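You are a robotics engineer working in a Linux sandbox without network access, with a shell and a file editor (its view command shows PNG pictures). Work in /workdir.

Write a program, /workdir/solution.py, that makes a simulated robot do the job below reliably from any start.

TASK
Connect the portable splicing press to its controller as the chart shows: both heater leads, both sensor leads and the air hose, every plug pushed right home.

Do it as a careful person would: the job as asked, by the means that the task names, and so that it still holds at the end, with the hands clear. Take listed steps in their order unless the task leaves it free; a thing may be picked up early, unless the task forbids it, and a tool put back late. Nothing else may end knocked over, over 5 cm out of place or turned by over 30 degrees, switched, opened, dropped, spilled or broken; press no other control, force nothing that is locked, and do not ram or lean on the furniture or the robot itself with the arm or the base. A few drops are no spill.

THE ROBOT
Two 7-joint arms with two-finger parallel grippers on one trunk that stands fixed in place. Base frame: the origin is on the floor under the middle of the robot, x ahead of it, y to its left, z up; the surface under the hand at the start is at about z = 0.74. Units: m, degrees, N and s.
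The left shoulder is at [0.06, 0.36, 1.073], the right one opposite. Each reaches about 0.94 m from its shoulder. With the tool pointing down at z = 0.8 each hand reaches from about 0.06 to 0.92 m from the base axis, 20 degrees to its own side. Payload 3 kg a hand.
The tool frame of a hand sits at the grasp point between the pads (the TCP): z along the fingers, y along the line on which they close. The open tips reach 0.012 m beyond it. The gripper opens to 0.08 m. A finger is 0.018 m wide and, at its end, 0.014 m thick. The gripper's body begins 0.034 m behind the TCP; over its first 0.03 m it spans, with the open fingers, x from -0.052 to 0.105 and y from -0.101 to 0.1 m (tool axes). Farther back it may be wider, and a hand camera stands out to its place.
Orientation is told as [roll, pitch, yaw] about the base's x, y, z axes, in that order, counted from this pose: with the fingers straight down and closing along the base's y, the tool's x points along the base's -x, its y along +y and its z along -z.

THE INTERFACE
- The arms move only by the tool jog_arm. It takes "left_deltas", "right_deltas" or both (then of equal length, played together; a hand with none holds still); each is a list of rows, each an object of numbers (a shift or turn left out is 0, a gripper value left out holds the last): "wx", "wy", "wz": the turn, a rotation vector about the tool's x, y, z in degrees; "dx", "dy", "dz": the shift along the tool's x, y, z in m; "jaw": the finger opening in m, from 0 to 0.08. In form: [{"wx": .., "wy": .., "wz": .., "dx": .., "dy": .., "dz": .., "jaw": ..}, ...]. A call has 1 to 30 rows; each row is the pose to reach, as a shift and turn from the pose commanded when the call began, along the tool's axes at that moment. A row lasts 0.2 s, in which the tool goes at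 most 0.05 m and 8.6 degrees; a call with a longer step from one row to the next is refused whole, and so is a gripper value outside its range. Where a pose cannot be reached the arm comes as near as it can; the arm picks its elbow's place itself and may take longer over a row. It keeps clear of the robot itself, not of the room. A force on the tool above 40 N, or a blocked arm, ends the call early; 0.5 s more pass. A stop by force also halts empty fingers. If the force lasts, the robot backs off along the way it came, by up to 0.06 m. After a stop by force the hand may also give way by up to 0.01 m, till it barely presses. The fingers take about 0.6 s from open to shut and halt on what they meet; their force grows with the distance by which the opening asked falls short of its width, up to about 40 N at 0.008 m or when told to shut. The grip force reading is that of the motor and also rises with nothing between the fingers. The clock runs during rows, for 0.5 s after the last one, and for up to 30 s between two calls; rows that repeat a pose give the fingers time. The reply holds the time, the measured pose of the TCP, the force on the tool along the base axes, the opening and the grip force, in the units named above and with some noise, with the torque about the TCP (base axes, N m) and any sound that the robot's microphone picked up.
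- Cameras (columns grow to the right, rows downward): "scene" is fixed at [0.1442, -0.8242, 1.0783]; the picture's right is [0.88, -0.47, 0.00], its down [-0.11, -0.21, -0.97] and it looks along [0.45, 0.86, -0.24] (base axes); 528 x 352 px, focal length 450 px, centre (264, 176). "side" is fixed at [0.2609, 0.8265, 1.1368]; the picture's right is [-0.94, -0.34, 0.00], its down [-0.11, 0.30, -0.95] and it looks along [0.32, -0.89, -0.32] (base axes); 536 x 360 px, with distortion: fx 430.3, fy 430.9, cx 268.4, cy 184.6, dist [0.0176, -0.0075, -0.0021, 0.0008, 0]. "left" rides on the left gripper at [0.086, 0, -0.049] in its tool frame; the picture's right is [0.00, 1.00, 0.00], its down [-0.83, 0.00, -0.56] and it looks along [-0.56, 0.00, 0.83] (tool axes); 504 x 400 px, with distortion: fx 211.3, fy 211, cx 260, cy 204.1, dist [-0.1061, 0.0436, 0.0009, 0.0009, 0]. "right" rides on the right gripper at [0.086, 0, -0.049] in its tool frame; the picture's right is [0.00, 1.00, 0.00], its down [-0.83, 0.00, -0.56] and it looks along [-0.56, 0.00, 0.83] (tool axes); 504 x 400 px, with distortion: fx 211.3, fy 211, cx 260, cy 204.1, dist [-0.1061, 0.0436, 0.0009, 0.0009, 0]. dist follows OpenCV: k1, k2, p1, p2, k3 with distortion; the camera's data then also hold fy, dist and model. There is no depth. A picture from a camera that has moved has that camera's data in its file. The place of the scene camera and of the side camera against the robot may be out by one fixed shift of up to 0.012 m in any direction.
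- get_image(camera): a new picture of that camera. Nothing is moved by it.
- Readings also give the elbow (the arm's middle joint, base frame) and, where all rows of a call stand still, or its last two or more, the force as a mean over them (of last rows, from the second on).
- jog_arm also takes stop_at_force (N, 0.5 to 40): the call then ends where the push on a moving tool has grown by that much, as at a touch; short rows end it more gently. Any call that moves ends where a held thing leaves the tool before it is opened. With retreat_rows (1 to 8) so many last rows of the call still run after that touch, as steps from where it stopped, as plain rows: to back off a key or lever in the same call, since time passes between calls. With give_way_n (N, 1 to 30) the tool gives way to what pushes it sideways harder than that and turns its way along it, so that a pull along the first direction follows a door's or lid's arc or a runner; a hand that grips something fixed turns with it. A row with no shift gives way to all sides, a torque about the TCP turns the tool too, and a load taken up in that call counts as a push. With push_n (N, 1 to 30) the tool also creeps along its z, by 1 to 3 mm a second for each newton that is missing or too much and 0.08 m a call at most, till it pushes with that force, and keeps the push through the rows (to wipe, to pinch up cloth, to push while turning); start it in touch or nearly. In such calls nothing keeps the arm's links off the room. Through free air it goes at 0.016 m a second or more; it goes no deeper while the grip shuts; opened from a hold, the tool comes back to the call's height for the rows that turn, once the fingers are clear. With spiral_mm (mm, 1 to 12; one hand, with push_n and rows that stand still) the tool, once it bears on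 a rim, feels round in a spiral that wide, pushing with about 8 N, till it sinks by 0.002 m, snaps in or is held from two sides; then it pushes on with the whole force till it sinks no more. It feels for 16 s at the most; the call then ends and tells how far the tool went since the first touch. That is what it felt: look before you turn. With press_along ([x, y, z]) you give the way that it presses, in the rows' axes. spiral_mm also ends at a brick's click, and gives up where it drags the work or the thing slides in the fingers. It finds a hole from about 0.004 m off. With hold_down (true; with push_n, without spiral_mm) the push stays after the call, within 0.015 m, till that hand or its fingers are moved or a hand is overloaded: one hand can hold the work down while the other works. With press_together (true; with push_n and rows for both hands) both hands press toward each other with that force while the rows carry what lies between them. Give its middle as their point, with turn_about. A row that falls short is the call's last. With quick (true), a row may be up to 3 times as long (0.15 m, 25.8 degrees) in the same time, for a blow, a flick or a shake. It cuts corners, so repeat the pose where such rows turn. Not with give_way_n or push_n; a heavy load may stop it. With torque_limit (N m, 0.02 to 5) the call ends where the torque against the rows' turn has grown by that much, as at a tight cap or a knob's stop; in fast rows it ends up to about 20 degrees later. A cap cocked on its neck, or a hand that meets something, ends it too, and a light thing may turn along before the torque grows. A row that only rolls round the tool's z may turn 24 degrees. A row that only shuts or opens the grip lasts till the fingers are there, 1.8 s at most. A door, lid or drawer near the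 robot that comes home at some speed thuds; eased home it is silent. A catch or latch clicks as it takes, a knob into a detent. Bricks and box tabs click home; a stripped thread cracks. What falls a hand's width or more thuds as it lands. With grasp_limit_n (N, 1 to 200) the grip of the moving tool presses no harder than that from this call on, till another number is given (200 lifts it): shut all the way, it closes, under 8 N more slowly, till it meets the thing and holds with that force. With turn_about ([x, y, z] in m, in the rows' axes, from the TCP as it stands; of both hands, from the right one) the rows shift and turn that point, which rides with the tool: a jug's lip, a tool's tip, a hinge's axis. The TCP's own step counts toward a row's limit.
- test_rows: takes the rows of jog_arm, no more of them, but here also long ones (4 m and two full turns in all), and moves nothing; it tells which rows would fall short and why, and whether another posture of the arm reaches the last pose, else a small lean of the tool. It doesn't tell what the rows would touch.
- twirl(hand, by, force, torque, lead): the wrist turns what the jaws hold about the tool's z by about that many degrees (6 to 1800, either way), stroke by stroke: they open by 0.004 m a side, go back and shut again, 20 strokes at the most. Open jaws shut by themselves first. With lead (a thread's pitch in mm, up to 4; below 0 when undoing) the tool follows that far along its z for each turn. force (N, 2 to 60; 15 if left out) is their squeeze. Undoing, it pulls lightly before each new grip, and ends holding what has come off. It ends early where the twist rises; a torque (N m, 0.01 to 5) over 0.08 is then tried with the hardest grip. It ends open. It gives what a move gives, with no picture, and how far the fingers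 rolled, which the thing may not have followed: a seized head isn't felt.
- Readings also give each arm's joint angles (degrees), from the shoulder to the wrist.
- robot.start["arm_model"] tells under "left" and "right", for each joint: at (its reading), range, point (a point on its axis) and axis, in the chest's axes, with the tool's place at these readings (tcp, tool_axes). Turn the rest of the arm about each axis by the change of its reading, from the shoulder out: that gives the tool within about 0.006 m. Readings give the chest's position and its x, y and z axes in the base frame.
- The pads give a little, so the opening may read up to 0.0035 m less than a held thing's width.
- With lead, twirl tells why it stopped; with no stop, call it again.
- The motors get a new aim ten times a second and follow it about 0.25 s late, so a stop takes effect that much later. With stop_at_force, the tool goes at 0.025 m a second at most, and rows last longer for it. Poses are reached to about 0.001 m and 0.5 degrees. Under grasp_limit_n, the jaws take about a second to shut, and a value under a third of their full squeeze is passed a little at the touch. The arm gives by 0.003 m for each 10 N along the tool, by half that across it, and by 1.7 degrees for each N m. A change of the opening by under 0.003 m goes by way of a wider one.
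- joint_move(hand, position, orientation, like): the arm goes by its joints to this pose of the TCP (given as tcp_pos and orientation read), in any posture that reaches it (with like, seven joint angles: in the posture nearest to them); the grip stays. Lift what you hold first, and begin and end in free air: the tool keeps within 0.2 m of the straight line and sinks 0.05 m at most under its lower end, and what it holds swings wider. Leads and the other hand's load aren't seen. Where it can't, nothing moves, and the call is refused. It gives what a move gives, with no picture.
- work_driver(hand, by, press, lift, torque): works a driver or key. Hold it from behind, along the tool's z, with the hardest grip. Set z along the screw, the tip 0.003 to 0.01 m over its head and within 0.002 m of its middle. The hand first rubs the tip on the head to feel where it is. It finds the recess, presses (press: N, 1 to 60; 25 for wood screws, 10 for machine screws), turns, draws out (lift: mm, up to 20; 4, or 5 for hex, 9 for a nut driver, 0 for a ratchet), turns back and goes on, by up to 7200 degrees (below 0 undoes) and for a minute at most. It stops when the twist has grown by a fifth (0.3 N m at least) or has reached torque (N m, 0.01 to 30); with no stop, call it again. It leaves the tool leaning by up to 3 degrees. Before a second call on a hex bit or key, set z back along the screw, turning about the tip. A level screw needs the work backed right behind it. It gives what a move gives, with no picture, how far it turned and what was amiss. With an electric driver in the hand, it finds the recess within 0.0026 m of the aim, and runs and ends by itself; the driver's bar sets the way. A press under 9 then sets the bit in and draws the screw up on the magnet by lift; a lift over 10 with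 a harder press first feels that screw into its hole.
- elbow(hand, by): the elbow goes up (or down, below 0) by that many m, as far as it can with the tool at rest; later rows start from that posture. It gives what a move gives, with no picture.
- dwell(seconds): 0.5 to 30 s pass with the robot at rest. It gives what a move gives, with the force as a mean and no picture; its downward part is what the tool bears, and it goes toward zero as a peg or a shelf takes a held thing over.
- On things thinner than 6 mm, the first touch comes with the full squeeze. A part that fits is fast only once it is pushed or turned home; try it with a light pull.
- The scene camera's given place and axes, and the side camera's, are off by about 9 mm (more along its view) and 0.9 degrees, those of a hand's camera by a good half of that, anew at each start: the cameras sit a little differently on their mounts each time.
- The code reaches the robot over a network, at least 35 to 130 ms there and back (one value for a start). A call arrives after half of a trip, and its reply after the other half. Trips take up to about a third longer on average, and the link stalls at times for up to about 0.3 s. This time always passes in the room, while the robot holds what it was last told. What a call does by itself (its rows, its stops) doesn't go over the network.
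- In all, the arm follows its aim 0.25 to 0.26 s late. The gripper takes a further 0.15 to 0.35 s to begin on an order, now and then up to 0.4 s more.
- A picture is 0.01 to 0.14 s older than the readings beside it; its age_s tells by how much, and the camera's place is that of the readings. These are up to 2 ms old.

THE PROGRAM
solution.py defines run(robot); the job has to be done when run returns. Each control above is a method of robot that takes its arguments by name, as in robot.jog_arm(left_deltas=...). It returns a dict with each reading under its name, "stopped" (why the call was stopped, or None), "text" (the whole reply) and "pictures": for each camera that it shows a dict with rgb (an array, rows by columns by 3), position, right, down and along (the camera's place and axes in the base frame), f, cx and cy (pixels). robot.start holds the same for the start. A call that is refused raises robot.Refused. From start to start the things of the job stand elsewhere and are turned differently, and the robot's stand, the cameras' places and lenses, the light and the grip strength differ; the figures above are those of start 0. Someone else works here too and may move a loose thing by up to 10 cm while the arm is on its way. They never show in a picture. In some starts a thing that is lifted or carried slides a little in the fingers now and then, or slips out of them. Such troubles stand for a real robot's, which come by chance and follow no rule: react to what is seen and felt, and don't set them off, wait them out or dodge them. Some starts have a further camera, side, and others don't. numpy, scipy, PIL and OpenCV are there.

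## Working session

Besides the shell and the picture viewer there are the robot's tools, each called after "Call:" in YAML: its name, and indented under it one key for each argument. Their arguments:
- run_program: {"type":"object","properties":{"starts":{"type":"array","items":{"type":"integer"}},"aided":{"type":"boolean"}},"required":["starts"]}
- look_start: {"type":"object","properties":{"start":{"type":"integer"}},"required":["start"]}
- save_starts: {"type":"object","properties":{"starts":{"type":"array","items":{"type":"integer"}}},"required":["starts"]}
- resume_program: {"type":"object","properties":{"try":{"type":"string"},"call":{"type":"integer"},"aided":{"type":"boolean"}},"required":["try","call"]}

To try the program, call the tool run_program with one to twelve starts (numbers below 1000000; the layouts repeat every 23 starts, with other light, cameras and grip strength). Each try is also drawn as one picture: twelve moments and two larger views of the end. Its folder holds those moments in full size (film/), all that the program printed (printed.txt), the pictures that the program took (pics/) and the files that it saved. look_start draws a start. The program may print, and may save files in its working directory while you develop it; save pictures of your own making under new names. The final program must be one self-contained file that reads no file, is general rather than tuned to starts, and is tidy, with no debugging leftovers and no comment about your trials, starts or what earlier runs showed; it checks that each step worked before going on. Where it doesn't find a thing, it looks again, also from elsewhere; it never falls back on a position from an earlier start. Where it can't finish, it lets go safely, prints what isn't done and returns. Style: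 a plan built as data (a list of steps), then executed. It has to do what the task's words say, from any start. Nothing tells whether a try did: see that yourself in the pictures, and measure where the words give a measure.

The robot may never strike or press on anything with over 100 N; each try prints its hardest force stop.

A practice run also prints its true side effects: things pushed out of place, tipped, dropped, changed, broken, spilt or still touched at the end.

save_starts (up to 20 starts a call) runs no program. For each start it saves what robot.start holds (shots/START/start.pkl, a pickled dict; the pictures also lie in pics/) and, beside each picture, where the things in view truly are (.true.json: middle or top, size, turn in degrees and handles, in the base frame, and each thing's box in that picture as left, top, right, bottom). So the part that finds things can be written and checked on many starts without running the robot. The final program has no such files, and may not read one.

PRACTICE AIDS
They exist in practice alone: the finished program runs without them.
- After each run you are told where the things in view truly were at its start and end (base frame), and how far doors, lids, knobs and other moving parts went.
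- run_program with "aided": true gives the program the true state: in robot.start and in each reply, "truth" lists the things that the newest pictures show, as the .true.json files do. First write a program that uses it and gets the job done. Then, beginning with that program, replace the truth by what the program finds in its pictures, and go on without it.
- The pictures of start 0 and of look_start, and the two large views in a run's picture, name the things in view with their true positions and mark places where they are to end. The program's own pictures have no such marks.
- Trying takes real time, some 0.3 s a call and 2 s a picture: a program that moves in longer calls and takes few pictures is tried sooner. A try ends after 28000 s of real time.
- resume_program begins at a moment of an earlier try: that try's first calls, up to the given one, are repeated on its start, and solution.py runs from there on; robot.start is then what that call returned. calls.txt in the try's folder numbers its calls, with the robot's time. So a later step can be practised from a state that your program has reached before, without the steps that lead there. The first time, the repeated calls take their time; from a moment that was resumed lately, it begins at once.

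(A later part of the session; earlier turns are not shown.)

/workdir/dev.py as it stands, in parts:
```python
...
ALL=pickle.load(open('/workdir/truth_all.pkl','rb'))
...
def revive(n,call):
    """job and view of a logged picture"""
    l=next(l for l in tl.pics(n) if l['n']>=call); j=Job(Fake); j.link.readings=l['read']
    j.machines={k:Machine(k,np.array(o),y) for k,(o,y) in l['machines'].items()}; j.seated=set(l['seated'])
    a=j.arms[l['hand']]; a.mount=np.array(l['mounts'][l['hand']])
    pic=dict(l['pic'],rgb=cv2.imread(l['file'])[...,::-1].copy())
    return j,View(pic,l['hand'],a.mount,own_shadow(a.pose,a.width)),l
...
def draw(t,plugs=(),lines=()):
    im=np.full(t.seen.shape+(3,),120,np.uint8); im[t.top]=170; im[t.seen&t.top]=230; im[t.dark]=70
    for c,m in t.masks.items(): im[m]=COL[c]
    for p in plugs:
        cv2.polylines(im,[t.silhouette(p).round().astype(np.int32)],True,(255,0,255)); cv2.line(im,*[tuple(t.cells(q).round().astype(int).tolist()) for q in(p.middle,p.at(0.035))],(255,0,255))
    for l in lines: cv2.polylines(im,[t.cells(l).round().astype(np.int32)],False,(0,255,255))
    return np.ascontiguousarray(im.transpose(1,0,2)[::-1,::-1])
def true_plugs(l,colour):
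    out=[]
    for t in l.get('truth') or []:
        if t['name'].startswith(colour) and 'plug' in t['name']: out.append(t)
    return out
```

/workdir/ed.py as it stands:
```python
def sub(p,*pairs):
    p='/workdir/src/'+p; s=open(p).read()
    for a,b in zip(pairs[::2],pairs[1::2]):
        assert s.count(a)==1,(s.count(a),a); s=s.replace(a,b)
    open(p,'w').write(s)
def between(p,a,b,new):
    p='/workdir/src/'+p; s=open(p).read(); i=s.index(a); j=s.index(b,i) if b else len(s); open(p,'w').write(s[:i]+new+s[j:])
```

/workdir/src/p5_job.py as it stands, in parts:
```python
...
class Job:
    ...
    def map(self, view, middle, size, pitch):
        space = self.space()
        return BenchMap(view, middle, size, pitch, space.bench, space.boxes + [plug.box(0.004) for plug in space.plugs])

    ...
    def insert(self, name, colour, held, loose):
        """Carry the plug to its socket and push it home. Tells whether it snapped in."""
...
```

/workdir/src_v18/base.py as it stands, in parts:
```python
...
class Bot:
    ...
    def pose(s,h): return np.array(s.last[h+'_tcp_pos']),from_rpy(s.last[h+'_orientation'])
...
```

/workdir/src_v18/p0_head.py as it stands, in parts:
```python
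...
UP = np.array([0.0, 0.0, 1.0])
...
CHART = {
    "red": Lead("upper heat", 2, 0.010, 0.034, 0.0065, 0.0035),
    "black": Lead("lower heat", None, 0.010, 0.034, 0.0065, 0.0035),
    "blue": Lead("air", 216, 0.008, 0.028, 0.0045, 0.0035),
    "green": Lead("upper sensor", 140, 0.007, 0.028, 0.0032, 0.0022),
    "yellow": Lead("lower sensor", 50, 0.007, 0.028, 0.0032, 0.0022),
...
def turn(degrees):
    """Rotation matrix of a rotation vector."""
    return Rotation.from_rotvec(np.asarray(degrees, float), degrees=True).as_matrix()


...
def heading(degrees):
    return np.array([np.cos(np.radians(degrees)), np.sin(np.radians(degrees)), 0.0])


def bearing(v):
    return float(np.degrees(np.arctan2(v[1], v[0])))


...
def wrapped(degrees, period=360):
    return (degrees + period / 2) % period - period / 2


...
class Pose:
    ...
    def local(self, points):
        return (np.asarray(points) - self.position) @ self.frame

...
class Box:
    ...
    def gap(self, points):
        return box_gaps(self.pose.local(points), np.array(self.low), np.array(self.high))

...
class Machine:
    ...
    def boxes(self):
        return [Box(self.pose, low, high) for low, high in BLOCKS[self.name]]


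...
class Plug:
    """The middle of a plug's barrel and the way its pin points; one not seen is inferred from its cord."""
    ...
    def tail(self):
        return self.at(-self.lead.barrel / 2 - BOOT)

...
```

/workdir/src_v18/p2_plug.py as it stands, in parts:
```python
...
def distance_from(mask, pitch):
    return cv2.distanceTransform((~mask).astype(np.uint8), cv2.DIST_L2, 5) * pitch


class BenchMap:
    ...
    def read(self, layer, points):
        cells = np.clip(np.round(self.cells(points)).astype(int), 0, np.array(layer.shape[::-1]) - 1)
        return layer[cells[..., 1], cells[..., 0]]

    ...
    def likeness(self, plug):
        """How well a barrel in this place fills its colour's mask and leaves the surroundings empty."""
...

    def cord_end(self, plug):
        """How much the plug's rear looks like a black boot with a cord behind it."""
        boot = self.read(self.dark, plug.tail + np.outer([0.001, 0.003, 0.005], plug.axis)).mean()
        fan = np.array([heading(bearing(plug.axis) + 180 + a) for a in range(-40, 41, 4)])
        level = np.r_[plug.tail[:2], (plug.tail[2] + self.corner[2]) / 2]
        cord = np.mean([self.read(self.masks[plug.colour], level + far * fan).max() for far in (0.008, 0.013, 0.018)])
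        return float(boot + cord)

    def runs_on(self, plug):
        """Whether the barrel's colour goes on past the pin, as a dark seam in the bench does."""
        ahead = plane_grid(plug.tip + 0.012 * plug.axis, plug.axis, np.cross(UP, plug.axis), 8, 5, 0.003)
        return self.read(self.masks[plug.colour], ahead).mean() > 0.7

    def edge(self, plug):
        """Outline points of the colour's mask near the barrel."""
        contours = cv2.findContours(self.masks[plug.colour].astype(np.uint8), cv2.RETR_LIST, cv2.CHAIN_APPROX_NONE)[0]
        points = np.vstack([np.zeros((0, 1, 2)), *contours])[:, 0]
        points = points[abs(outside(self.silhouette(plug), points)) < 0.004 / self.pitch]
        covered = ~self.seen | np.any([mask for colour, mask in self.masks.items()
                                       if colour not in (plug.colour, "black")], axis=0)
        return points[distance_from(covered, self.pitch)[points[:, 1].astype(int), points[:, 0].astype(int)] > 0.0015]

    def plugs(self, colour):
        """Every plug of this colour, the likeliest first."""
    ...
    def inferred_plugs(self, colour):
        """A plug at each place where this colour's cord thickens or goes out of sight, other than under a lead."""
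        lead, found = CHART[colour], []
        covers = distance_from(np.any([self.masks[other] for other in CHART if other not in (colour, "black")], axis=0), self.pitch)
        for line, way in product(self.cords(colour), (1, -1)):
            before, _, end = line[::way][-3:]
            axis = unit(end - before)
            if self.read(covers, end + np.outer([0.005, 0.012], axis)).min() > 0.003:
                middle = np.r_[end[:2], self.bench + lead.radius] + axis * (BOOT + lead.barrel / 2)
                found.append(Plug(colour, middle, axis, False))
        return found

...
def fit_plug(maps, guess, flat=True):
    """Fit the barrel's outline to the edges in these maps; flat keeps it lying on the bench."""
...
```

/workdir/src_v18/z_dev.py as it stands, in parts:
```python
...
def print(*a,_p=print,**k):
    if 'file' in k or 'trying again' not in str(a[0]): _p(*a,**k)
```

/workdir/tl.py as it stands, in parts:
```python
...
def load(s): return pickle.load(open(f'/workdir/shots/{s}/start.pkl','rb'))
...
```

Call:
resume_program:
  try: "017_start31"
  call: 372
  aided: true

```text
start 31: the program crashed; ended at 655 s after 7 calls; force stops 0; side effects: sp lower sensor b is still touched; picture: runs/019_start31/film.png
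truly, at the start (base frame, m): red heater lead middle [0.625, 0.111, 0.744]; red heater plug middle [0.654, 0.406, 0.75], turned -6.0 degrees; red heater plug middle [0.596, -0.184, 0.75], turned 174.0 degrees; black heater lead middle [0.542, 0.001, 0.745]; black heater plug middle [0.5, 0.294, 0.75], turned -173.0 degrees; black heater plug middle [0.59, -0.291, 0.75], turned 9.0 degrees; blue air hose middle [0.631, -0.083, 0.744]; blue air plug middle [0.664, 0.208, 0.748], turned 173.0 degrees; blue air plug middle [0.597, -0.375, 0.748], turned 173.0 degrees; green sensor lead middle [0.441, 0.022, 0.743]; green sensor plug middle [0.426, 0.315, 0.747], turned 3.0 degrees; green sensor plug middle [0.456, -0.271, 0.747], turned -177.0 degrees; yellow sensor lead middle [0.546, -0.091, 0.743]; yellow sensor plug middle [0.53, 0.2, 0.747], turned -168.0 degrees; yellow sensor plug middle [0.558, -0.383, 0.747], turned -178.0 degrees; portable splicing press middle [0.764, 0.137, 0.824], turned -91.0 degrees
truly, at the end (base frame, m): red heater lead middle [0.644, 0.073, 0.813]; red heater plug middle [0.69, 0.243, 0.84], turned -88.0 degrees; red heater plug middle [0.742, -0.096, 0.818], turned 153.0 degrees; black heater lead middle [0.656, 0.018, 0.807]; black heater plug middle [0.69, 0.193, 0.785], turned -90.0 degrees; black heater plug middle [0.737, -0.148, 0.818], turned 130.0 degrees; blue air hose middle [0.647, -0.01, 0.827]; blue air plug middle [0.692, 0.139, 0.88], turned -87.0 degrees; blue air plug middle [0.733, -0.199, 0.816], turned 99.0 degrees; green sensor lead middle [0.665, -0.072, 0.827]; green sensor plug middle [0.691, 0.084, 0.84], turned 41.0 degrees; green sensor plug middle [0.729, -0.252, 0.815], turned 163.0 degrees; yellow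 sensor lead middle [0.655, -0.11, 0.799]; yellow sensor plug middle [0.69, 0.034, 0.785], turned 94.0 degrees; yellow sensor plug middle [0.727, -0.303, 0.838], turned 159.0 degrees; press controller middle [0.755, -0.202, 0.806], turned -95.0 degrees
start [35.0, 44.0, -30.0, 125.0, -1.0, -33.0, 28.0] [0.307, -0.238, 1.251] [0.7179, -0.3027, 0.8501] 647.4
up [35.0, 41.0, -31.0, 127.0, -2.0, -31.0, 27.0] [0.296, -0.242, 1.267] [0.7172, -0.3034, 0.8692] 648.8
elbow [44.0, 46.0, -44.0, 126.0, -15.0, -32.0, 46.0] [0.292, -0.212, 1.253] [0.7172, -0.3033, 0.8691] 650.0
time: 650.0 | left_tcp_pos: [0.3599, 0.5001, 1.0597] | left_orientation: [0.0, -0.1, 0.0] | left_ft_force: [1.2, 0.2, 0.2] | left_moment: [-0.02, -0.02, 0.0] | left_gripp
elbow [47.0, 48.0, -49.0, 125.0, -20.0, -33.0, 53.0] [0.293, -0.202, 1.24] [0.717, -0.3032, 0.8694] 650.9
time: 650.9 | left_tcp_pos: [0.36, 0.4998, 1.0598] | left_orientation: [0.0, -0.1, 0.0] | left_ft_force: [0.3, 0.3, 0.0] | left_moment: [0.0, 0.04, 0.01] | left_gripper_w
elbow [47.0, 48.0, -49.0, 125.0, -20.0, -33.0, 53.0] [0.291, -0.198, 1.241] [0.7168, -0.303, 0.8698] 651.8
time: 651.8 | left_tcp_pos: [0.3599, 0.5, 1.0598] | left_orientation: [0.0, -0.1, 0.0] | left_ft_force: [-0.4, 0.8, -0.3] | left_moment: [0.0, 0.02, -0.02] | left_gripper
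mouth [41.0, 47.0, -39.0, 125.0, -10.0, -33.0, 40.0] [0.304, -0.22, 1.239] [0.7187, -0.3026, 0.8505] 653.3
settled [39.0, 46.0, -37.0, 125.0, -7.0, -33.0, 37.0] [0.303, -0.223, 1.241] [0.7182, -0.3024, 0.8503] 655.2
Traceback (most recent call last):
  File "solution.py", line 1513, in run
    print(job.push(a,m,6)); s('pushed'); print(job.link.readings['text'][:300])
          ~~~~~~~~^^^^^^^
  File "solution.py", line 1444, in g
    if before: before(self,*a,**k)
               ~~~~~~^^^^^^^^^^^^^
  File "solution.py", line 1481, in <lambda>
    wrap(Job,'push',lambda s,arm,m,sp:sp>1 and probe(s,*CUR.values(),'mouth'),lambda s,r,*a:r or probe(s,*CUR.values(),'jam'))
                                               ~~~~~^^^^^^^^^^^^^^^^^^^^^^^^^
TypeError: probe() missing 3 required positional arguments: 'c', 'held', and 'what'
```

```bash
cd /workdir && sed -n 1,97p src/base.py | grep -n "def \|^class " ; sed -n '/def fk/,/^$/p;/def ik/,/^$/p' src/base.py; cat dev.py | head -40; python - <<'E'
import pickle
s=pickle.load(open('/workdir/shots/0/start.pkl','rb'))
print(s['arm_model']['right'])
E
```

```text
5:def rv(v): return Rot.from_rotvec(np.asarray(v,float),degrees=True).as_matrix()
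6:def vr(R): return Rot.from_matrix(R).as_rotvec(degrees=True)
7:def from_rpy(o): return Rot.from_euler('xyz',o,degrees=True).as_matrix()@R0
8:def to_rpy(R): return Rot.from_matrix(R@R0).as_euler('xyz',degrees=True)
9:def unit(v): v=np.asarray(v,float); return v/np.linalg.norm(v)
10:def frame(z,x):
12:class Kin:
13:    def __init__(s,start,side):
18:    def fk(s,q):
25:    def ik(s,p,R,q,margin=3,it=100,center=0.0):
42:class Bot:
43:    def __init__(s,robot):
46:    def pose(s,h): return np.array(s.last[h+'_tcp_pos']),from_rpy(s.last[h+'_orientation'])
47:    def q(s,h): return np.array(s.last[h+'_joint angles'])
48:    def call(s,name,**k):
53:    def say(s,tag,h):
56:    def rows(s,h,p,R,jaw=None,step=0.045,turn=8):
65:    def move(s,h,p,R=None,jaw=None,step=0.045,turn=8,**k):
71:    def jm(s,h,p,R,like=None):
74:    def snap(s,cam,tag):
78:    def dump(s): pickle.dump(s.log,open('log.pkl','wb'))
80:def look_pose(eye,at,down):
84:def grasp(pin,up,th,side):
88:def settle(b,h,p,R,n=3,tol=0.0004):
93:def tr(b,name,near):
96:def extra(r): 
    def fk(s,q):
        Rs=Rot.from_rotvec(s.ax*np.radians(np.asarray(q)-s.at)[:,None]).as_matrix()
        R=np.eye(3); t=np.zeros(3); P=np.empty((7,3)); A=np.empty((7,3))
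        for i in range(7):
            P[i]=R@s.pt[i]+t; A[i]=R@s.ax[i]
            t=t+R@(s.pt[i]-Rs[i]@s.pt[i]); R=R@Rs[i]
        return R@s.p+t,R@s.R,P,A
    def ik(s,p,R,q,margin=3,it=100,center=0.0):
    def ik(s,p,R,q,margin=3,it=100,center=0.0):
        q=np.array(q,float); mid=(s.lo+s.hi)/2; half=(s.hi-s.lo)/2
        q=np.array(q,float); mid=(s.lo+s.hi)/2; half=(s.hi-s.lo)/2
        for k in range(it):
        for k in range(it):
            a,B,P,A=s.fk(q)
            a,B,P,A=s.fk(q)
            e=np.r_[p-a,0.3*np.radians(vr(R@B.T))]
            e=np.r_[p-a,0.3*np.radians(vr(R@B.T))]
            if np.linalg.norm(e)<2e-4 and (center==0 or k>it*0.7): break
            if np.linalg.norm(e)<2e-4 and (center==0 or k>it*0.7): break
            J=np.vstack([np.cross(A,a-P).T,0.3*A.T])
            J=np.vstack([np.cross(A,a-P).T,0.3*A.T])
            u=(q-mid)/half
            u=(q-mid)/half
            w=np.ones(7)
            w=np.ones(7)
            for _ in range(2):
            for _ in range(2):
                Jw=J*w; Ji=Jw.T@np.linalg.inv(Jw@Jw.T+1e-4*np.eye(6))
                Jw=J*w; Ji=Jw.T@np.linalg.inv(Jw@Jw.T+1e-4*np.eye(6))
                dq=w*(Ji@e)
                dq=w*(Ji@e)
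                if center and k<it*0.7: dq+=w*((np.eye(7)-Ji@Jw)@(-center*u**7))
                if center and k<it*0.7: dq+=w*((np.eye(7)-Ji@Jw)@(-center*u**7))
                n=q+np.degrees(dq); w=np.where((n>s.hi-margin)&(dq>0)&(q>s.hi-margin-1)|(n<s.lo+margin)&(dq<0)&(q<s.lo+margin+1),0,w)
                n=q+np.degrees(dq); w=np.where((n>s.hi-margin)&(dq>0)&(q>s.hi-margin-1)|(n<s.lo+margin)&(dq<0)&(q<s.lo+margin+1),0,w)
            dq=np.degrees(dq); dq*=min(1,15/max(1e-9,abs(dq).max()))
            dq=np.degrees(dq); dq*=min(1,15/max(1e-9,abs(dq).max()))
            q=np.clip(q+dq,s.lo+margin,s.hi-margin)
            q=np.clip(q+dq,s.lo+margin,s.hi-margin)
        return q,np.linalg.norm(e)
        return q,np.linalg.norm(e)
class Bot:
class Bot:
    def __init__(s,robot):
    def __init__(s,robot):
        s.r=robot; s.last=robot.start; s.n=0; s.log=[]
        s.r=robot; s.last=robot.start; s.n=0; s.log=[]
        s.kin={h:Kin(robot.start,h) for h in('left','right')} if 'arm_model' in robot.start else None
        s.kin={h:Kin(robot.start,h) for h in('left','right')} if 'arm_model' in robot.start else None
    def pose(s,h): return np.array(s.last[h+'_tcp_pos']),from_rpy(s.last[h+'_orientation'])
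    def pose(s,h): return np.array(s.last[h+'_tcp_pos']),from_rpy(s.last[h+'_orientation'])
    def q(s,h): return np.array(s.last[h+'_joint angles'])
    def q(s,h): return np.array(s.last[h+'_joint angles'])
    def call(s,name,**k):
    def call(s,name,**k):
        t=time.time(); r=getattr(s.r,name)(**k)
        t=time.time(); r=getattr(s.r,name)(**k)
        if 'left_tcp_pos' in r: s.last=r
        if 'left_tcp_pos' in r: s.last=r
        s.dt=time.time()-t
        s.dt=time.time()-t
        return r
        return r
    def say(s,tag,h):
    def say(s,tag,h):
        r=s.last
        r=s.last
        print(tag,'t',r['time'],'dt %.1f'%s.dt,r[h+'_tcp_pos'],r[h+'_orientation'],'F',r[h+'_ft_force'],'w',r[h+'_gripper_width'],'q',r[h+'_joint angles'],'stop',r['stopped'],list(r.get('pictures',{})))
        print(tag,'t',r['time'],'dt %.1f'%s.dt,r[h+'_tcp_pos'],r[h+'_orientation'],'F',r[h+'_ft_force'],'w',r[h+'_gripper_width'],'q',r[h+'_joint angles'],'stop',r['stopped'],list(r.get('pictures',{})))
    def rows(s,h,p,R,jaw=None,step=0.045,turn=8):
    def rows(s,h,p,R,jaw=None,step=0.045,turn=8):
        a,A=s.pose(h); d=A.T@(np.asarray(p)-a); w=vr(A.T@R)
        a,A=s.pose(h); d=A.T@(np.asarray(p)-a); w=vr(A.T@R)
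        n=int(max(1,np.ceil(np.linalg.norm(d)/step),np.ceil(np.linalg.norm(w)/turn)))
        n=int(max(1,np.ceil(np.linalg.norm(d)/step),np.ceil(np.linalg.norm(w)/turn)))
        out=[]
        out=[]
        for i in range(1,n+1):
        for i in range(1,n+1):
            r=dict(zip(('dx','dy','dz','wx','wy','wz'),map(float,np.r_[d,w]*i/n)))
            r=dict(zip(('dx','dy','dz','wx','wy','wz'),map(float,np.r_[d,w]*i/n)))
            if jaw is not None: r['jaw']=jaw
            if jaw is not None: r['jaw']=jaw
            out.append(r)
            out.append(r)
        return out
        return out
    def move(s,h,p,R=None,jaw=None,step=0.045,turn=8,**k):
    def move(s,h,p,R=None,jaw=None,step=0.045,turn=8,**k):
        if R is None: R=s.pose(h)[1]
        if R is None: R=s.pose(h)[1]
        while True:
        while True:
            rows=s.rows(h,p,R,jaw,step,turn)
            rows=s.rows(h,p,R,jaw,step,turn)
            r=s.call('jog_arm',**{h+'_deltas':rows[:30]},**k)
            r=s.call('jog_arm',**{h+'_deltas':rows[:30]},**k)
            if len(rows)<=30 or r['stopped']: return r
            if len(rows)<=30 or r['stopped']: return r
    def jm(s,h,p,R,like=None):
    def jm(s,h,p,R,like=None):
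        k={} if like is None else {'like':[float(x) for x in like]}
        k={} if like is None else {'like':[float(x) for x in like]}
        return s.call('joint_move',hand=h,position=[float(x) for x in p],orientation=[float(x) for x in to_rpy(R)],**k)
        return s.call('joint_move',hand=h,position=[float(x) for x in p],orientation=[float(x) for x in to_rpy(R)],**k)
    def snap(s,cam,tag):
    def snap(s,cam,tag):
        t=time.time(); r=s.r.get_image(camera=cam)
        t=time.time(); r=s.r.get_image(camera=cam)
        s.log.append((tag,cam,r['pictures'][cam],{k:v for k,v in s.last.items() if k!='pictures'}))
        s.log.append((tag,cam,r['pictures'][cam],{k:v for k,v in s.last.items() if k!='pictures'}))
        return r
        return r
    def dump(s): pickle.dump(s.log,open('log.pkl','wb'))
    def dump(s): pickle.dump(s.log,open('log.pkl','wb'))
CAM_T=np.array([0.086,0,-0.049]); CAM_R=frame([-0.5624,0,0.8269],[0,1,0])
CAM_T=np.array([0.086,0,-0.049]); CAM_R=frame([-0.5624,0,0.8269],[0,1,0])
def look_pose(eye,at,down):
def look_pose(eye,at,down):
    z=unit(np.asarray(at,float)-eye); y=unit(np.asarray(down,float)-np.dot(down,z)*z)
    z=unit(np.asarray(at,float)-eye); y=unit(np.asarray(down,float)-np.dot(down,z)*z)
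    R=np.column_stack([np.cross(y,z),y,z])@CAM_R.T
    R=np.column_stack([np.cross(y,z),y,z])@CAM_R.T
    return np.asarray(eye)-R@CAM_T,R
    return np.asarray(eye)-R@CAM_T,R
def grasp(pin,up,th,side):
def grasp(pin,up,th,side):
    pin=unit(pin); up=unit(up); t=np.radians(th)
    pin=unit(pin); up=unit(up); t=np.radians(th)
    z=pin*np.sin(t)-up*np.cos(t); return frame(z,side*(pin*np.cos(t)+up*np.sin(t)))
    z=pin*np.sin(t)-up*np.cos(t); return frame(z,side*(pin*np.cos(t)+up*np.sin(t)))
Z=np.array([0,0,1.])
Z=np.array([0,0,1.])
def settle(b,h,p,R,n=3,tol=0.0004):
def settle(b,h,p,R,n=3,tol=0.0004):
    for i in range(n):
    for i in range(n):
        if np.linalg.norm(b.pose(h)[0]-p)<tol: break
        if np.linalg.norm(b.pose(h)[0]-p)<tol: break
        rows=b.rows(h,p,R); b.call('jog_arm',**{h+'_deltas':rows+rows[-1:]})
        rows=b.rows(h,p,R); b.call('jog_arm',**{h+'_deltas':rows+rows[-1:]})
    return ((b.pose(h)[0]-p)*1e3).round(1)
    return ((b.pose(h)[0]-p)*1e3).round(1)
def tr(b,name,near):
def tr(b,name,near):
    T=[t for t in b.r.get_image(camera='side')['truth'] if t['name'].startswith(name) and 'plug' in t['name']]
    T=[t for t in b.r.get_image(camera='side')['truth'] if t['name'].startswith(name) and 'plug' in t['name']]
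    t=min(T,key=lambda t:np.linalg.norm(np.array(t['centre'])-near)); return t['centre'],t['yaw'],t['tilt']
    t=min(T,key=lambda t:np.linalg.norm(np.array(t['centre'])-near)); return t['centre'],t['yaw'],t['tilt']
def extra(r): 
def extra(r): 
    return [l for l in r['text'].split('\n') if not l.startswith(('left_','right_','chest','time','left joints','right joints'))]
    return [l for l in r['text'].split('\n') if not l.startswith(('left_','right_','chest','time','left joints','right joints'))]
import glob,pickle,time,os,sys
for _f in sorted(glob.glob('/workdir/src/p[0-9]_*.py')): exec(compile(open(_f).read(),_f,'exec'))
import tl
np.set_printoptions(precision=4,suppress=True,linewidth=200)
ALL=pickle.load(open('/workdir/truth_all.pkl','rb'))
def rundir(n): return sorted(glob.glob('/workdir/runs/%s*'%n))[-1]
def log(n): return pickle.load(open(rundir(n)+'/log.pkl','rb'))
class Fake:
    start={}
def revive(n,call):
    """job and view of a logged picture"""
    l=next(l for l in tl.pics(n) if l['n']>=call); j=Job(Fake); j.link.readings=l['read']
    j.machines={k:Machine(k,np.array(o),y) for k,(o,y) in l['machines'].items()}; j.seated=set(l['seated'])
    a=j.arms[l['hand']]; a.mount=np.array(l['mounts'][l['hand']])
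    pic=dict(l['pic'],rgb=cv2.imread(l['file'])[...,::-1].copy())
    return j,View(pic,l['hand'],a.mount,own_shadow(a.pose,a.width)),l
COL=dict(red=(255,0,0),black=(0,0,0),blue=(0,0,255),green=(0,200,0),yellow=(255,255,0))
def draw(t,plugs=(),lines=()):
    im=np.full(t.seen.shape+(3,),120,np.uint8); im[t.top]=170; im[t.seen&t.top]=230; im[t.dark]=70
    for c,m in t.masks.items(): im[m]=COL[c]
    for p in plugs:
        cv2.polylines(im,[t.silhouette(p).round().astype(np.int32)],True,(255,0,255)); cv2.line(im,*[tuple(t.cells(q).round().astype(int).tolist()) for q in(p.middle,p.at(0.035))],(255,0,255))
    for l in lines: cv2.polylines(im,[t.cells(l).round().astype(np.int32)],False,(0,255,255))
    return np.ascontiguousarray(im.transpose(1,0,2)[::-1,::-1])
def true_plugs(l,colour):
    out=[]
    for t in l.get('truth') or []:
        if t['name'].startswith(colour) and 'plug' in t['name']: out.append(t)
    return out
{'at': [9.32, -19.54, 8.01, 135.04, 2.97, 64.36, 15.59], 'range': [[-164.0, 164.0], [-99.0, 99.0], [-164.0, 164.0], [6.0, 174.0], [-164.0, 164.0], [-33.0, 179.0], [-209.0, 119.0]], 'point': [[0.06, -0.36, 0.0], [0.06, -0.36, 0.0], [-0.0443, -0.3771, 0.2978], [0.0298, -0.3533, 0.3251], [0.3964, -0.2466, 0.2332], [0.3964, -0.2466, 0.2332], [0.4812, -0.2229, 0.1262]], 'axis': [[0.0, 0.0, 1.0], [-0.1619, 0.9868, 0.0], [-0.3301, -0.0542, 0.9424], [-0.2899, 0.9559, -0.0466], [0.8683, 0.2423, -0.4328], [-0.2687, 0.9632, 0.0001], [0.0, 0.0001, -1.0]], 'slides': [False, False, False, False, False, False, False], 'tcp': [0.4812, -0.2229, 0.0262], 'tool_axes': [[-1.0, 0.0, 0.0], [0.0, 1.0, 0.0001], [0.0, 0.0001, -1.0]]}
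```

```bash
cd /workdir && cat > t_sw.py <<'E'
from dev import *
sys.path.insert(0,'src'); import base
K=base.Kin(pickle.load(open('shots/0/start.pkl','rb')),'right')
q0=np.array([35.0, 44.0, -30.0, 125.0, -1.0, -33.0, 28.0])
p,R,P,A=K.fk(q0); print(p,R[:,2],P[3],P[4])
def sweep(p,R,q0):
    out=[]
    for sg in (1,-1):
        q=q0.copy(); prev=None
        for k in range(400):
            a,B,P,A=K.fk(q); J=np.vstack([np.cross(A,a-P).T,0.3*A.T]); n=np.linalg.svd(J)[2][-1]
            if prev is None: n*=sg*np.sign(n[0])
            elif n@prev<0: n=-n
            prev=n; e=np.r_[p-a,0.3*np.radians(base.vr(R@B.T))]
            q=q+np.degrees(np.linalg.pinv(J)@e)+n*1.0
            if k%25==0: out.append((sg*k,q.copy(),P[3].copy()))
    return sorted(out,key=lambda o:o[0])
for k,q,e in sweep(p,R,q0)[2:-8]: print(k,np.round(q).astype(int),np.round(e,2))
E
python t_sw.py
```

```text
[ 0.7199 -0.2939  0.8541] [ 0.7748 -0.0574 -0.6296] [ 0.3057 -0.2384  1.2509] [ 0.5073 -0.3182  0.9234]
-325 [ -18  145  145  104    0  -85 -154] [ 0.3  -0.39  0.85]
-300 [ -29  138  127  104    7  -85 -143] [ 0.31 -0.43  0.87]
-275 [ -37  128  112  105   14  -83 -131] [ 0.32 -0.46  0.9 ]
-250 [ -42  115   99  106   23  -80 -117] [ 0.33 -0.49  0.95]
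-225 [ -43  101   88  108   30  -75 -103] [ 0.34 -0.51  1.01]
-200 [-41  86  77 110  36 -68 -89] [ 0.35 -0.51  1.08]
-175 [-37  72  66 112  40 -60 -75] [ 0.35 -0.49  1.14]
-150 [-30  60  54 115  41 -53 -60] [ 0.35 -0.45  1.19]
-125 [-20  50  40 118  39 -46 -46] [ 0.34 -0.41  1.23]
-100 [ -9  44  26 120  35 -41 -32] [ 0.34 -0.37  1.25]
-75 [  3  41  11 122  28 -37 -18] [ 0.33 -0.33  1.26]
-50 [ 14  40  -3 124  20 -35  -3] [ 0.32 -0.3   1.26]
-25 [ 25  41 -17 125  10 -33  12] [ 0.31 -0.27  1.26]
0 [ 35  44 -30 125  -1 -33  29] [ 0.31 -0.24  1.25]
0 [ 35  44 -30 125  -1 -33  27] [ 0.31 -0.24  1.25]
25 [ 43  49 -42 124 -13 -34  45] [ 0.3  -0.21  1.24]
50 [ 50  55 -53 123 -24 -36  63] [ 0.29 -0.18  1.21]
75 [ 56  64 -63 121 -33 -40  80] [ 0.29 -0.15  1.18]
100 [ 60  75 -72 118 -39 -45  98] [ 0.28 -0.13  1.13]
125 [ 63  89 -82 115 -41 -53 114] [ 0.28 -0.12  1.07]
150 [ 63 104 -91 112 -40 -61 129] [ 0.27 -0.12  1.  ]
175 [  61  118 -103  110  -36  -68  143] [ 0.27 -0.15  0.94]
```

```bash
cd /workdir && cat >> t_sw.py <<'E'
print()
for roll in (-45,-30,-15,0,15,30,45):
    T=turn([0,0,roll]); c=p+R[:,2]*0.012
    q,e=K.ik(c+T@(p-c),T@R,q0,margin=-20)
    S=sweep(c+T@(p-c),T@R,q); S=[s for s in S if abs(s[0])<=125]; b=max(S,key=lambda s:s[1][5]); print(roll,np.round(b[1]).astype(int))
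k=list(ALL)[0]; print(type(ALL),k,[ (t['name'],t.keys()) for t in (ALL[k] if isinstance(ALL[k],list) else ALL[k].values())][:1] if 0 else type(ALL[k]))
print(str(ALL[k])[:600])
E
python t_sw.py | tail -10
```

```text
-45 [  78  150 -112  110  113   79   41]
-30 [ 89 125 -87 113 111  51  16]
-15 [ 56  53 -48 124   7 -22  47]
0 [ 35  44 -30 125  -1 -33  27]
15 [-14  42  20 125   3 -35 -17]
30 [-41  51  46 125  -1 -26 -45]
45 [ -43   60   43   91 -144  -16   81]
<class 'dict'> 0 <class 'tuple'>
({'press': (array([0.6804, 0.1575, 0.74  ]), -10.0), 'controller': (array([ 0.7251, -0.1939,  0.74  ]), np.float64(1.0848752452812698))}, {'red': [(array([0.655, 0.388, 0.75 ]), array([-0.1146,  0.9934,  0.    ])), (array([ 0.579, -0.192,  0.75 ]), array([-0.3048, -0.9524,  0.    ]))], 'black': [(array([0.488, 0.353, 0.75 ]), array([-0.037 ,  0.9993,  0.    ])), (array([ 0.508, -0.24 ,  0.75 ]), array([ 0., -1.,  0.]))], 'blue': [(array([0.602, 0.276, 0.748]), array([0.0866, 0.9962, 0.    ])), (array([ 0.633, -0.302,  0.748]), array([-0.083 , -0.9965,  0.    ]))], 'green': [(array([0.445, 0.15
```

```bash
cd /workdir && cat > t_d.py <<'E'
from dev import *
for s in range(23):
    M,P=ALL[s]; M={k:Machine(k,o,y) for k,(o,y) in M.items()}; row=[]
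    for c in P:
        for m,a in P[c]:
            for k,mm in M.items():
                g=min(b.gap(m[None]+UP*0.01)[0] for b in mm.boxes())
                if g<0.065: row.append('%s-%s %.0f(y%.0f,%.0f°)'%(c,k[0],g*1e3,mm.pose.local(m)[1]*1e3,wrapped(bearing(a)-mm.yaw-90,180)))
    print(s,'ctl x %.2f'%M['controller'].origin[0],'press x %.2f'%M['press'].origin[0],*row)
E
python t_d.py
```

```text
0 ctl x 0.73 press x 0.68 blue-c 46(y-106,-6°)
1 ctl x 0.71 press x 0.65
2 ctl x 0.67 press x 0.65 blue-c 48(y-137,-2°) yellow-p 12(y-136,71°) yellow-c 62(y202,72°)
3 ctl x 0.73 press x 0.73 blue-p 38(y6,14°)
4 ctl x 0.81 press x 0.77 yellow-c 45(y-155,-1°)
5 ctl x 0.75 press x 0.70
6 ctl x 0.79 press x 0.74 blue-c 51(y-148,1°)
7 ctl x 0.83 press x 0.79 blue-p 31(y152,-16°)
8 ctl x 0.73 press x 0.70 blue-p 41(y69,-4°)
9 ctl x 0.85 press x 0.76 blue-p 53(y188,3°) blue-c 35(y-83,13°)
10 ctl x 0.78 press x 0.78 blue-p 61(y118,-6°) blue-c 45(y-171,3°)
11 ctl x 0.81 press x 0.75
12 ctl x 0.71 press x 0.63 red-c 56(y3,-5°) blue-p 55(y49,-12°)
13 ctl x 0.81 press x 0.77 blue-p 42(y168,-13°) blue-c 26(y-62,-2°)
14 ctl x 0.67 press x 0.65
15 ctl x 0.72 press x 0.70 blue-c 46(y-186,17°)
16 ctl x 0.79 press x 0.76
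17 ctl x 0.79 press x 0.75
18 ctl x 0.68 press x 0.68 blue-c 61(y-188,-1°) yellow-p 13(y10,-26°)
19 ctl x 0.77 press x 0.73 blue-c 47(y-176,11°)
20 ctl x 0.72 press x 0.73 blue-c 25(y-130,10°) yellow-p 40(y7,-6°)
21 ctl x 0.72 press x 0.71 blue-c 51(y-184,-1°)
22 ctl x 0.84 press x 0.77 blue-p 48(y29,8°) yellow-p 58(y154,-6°)
```

```bash
cd /workdir && python - <<'E'
from ed import *
# covered boots
between('p2_plug.py','    def cord_end','    def runs_on','''    def covers(self, colour):
        """Where a lead of another colour may lie over this one."""
        return np.any([self.masks[other] for other in CHART if other not in (colour, "black")], axis=0)

    def cord_end(self, plug):
        """How much the plug's rear looks like a black boot with a cord behind it; what is covered counts half."""
        fan = np.array([heading(bearing(plug.axis) + 180 + a) for a in range(-40, 41, 4)])
        level = np.r_[plug.tail[:2], (plug.tail[2] + self.corner[2]) / 2]
        boot, cord = plug.tail + np.outer([0.001, 0.003, 0.005], plug.axis), level + np.multiply.outer([0.008, 0.013, 0.018], fan)
        covers = self.covers(plug.colour)
        return float(np.maximum(self.read(self.dark, boot), self.read(covers, boot) / 2).mean()
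                     + np.maximum(self.read(self.masks[plug.colour], cord).max(axis=1), self.read(covers, cord).mean(axis=1) / 2).mean())

''')
sub('p2_plug.py','''        covered = ~self.seen | np.any([mask for colour, mask in self.masks.items()
                                       if colour not in (plug.colour, "black")], axis=0)
''','''        covered = ~self.seen | self.covers(plug.colour)
''','distance_from(np.any([self.masks[other] for other in CHART if other not in (colour, "black")], axis=0), self.pitch)','distance_from(self.covers(colour), self.pitch)')
E
cat > t_ce.py <<'E'
from dev import *
j,v,l=revive('017_start62',89); t=j.map(v,np.array([0.55,0.2,0.747]),(0.3,0.3),0.0006)
tp=true_plugs(l,'yellow'); print([(x['centre'],x['yaw']) for x in tp])
t=j.map(v,np.array(tp[0]['centre']),(0.3,0.3),0.0006)
m=np.array(tp[0]['centre']); g=max([Plug('yellow',m,heading(a)) for a in range(0,180,15)],key=t.likeness); p=fit_plug([t],g)
print(p,t.likeness(p),t.cord_end(p),t.cord_end(replace(p,axis=-p.axis)),t.plugs('yellow'))
cv2.imwrite('v/a.png',draw(t,[p])[...,::-1])
E
python t_ce.py
```

```text
[([0.584, 0.219, 0.747], -180.0), ([0.593, -0.368, 0.747], -179.0)]
Plug(colour='yellow', middle=array([0.5837, 0.218 , 0.7469]), axis=array([-0.0031,  1.    ,  0.    ]), seen=True) 0.9230104867674521 0.8730158730158729 0.0 [Plug(colour='yellow', middle=array([0.5837, 0.218 , 0.7469]), axis=array([-0.0031,  1.    ,  0.    ]), seen=True)]
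```

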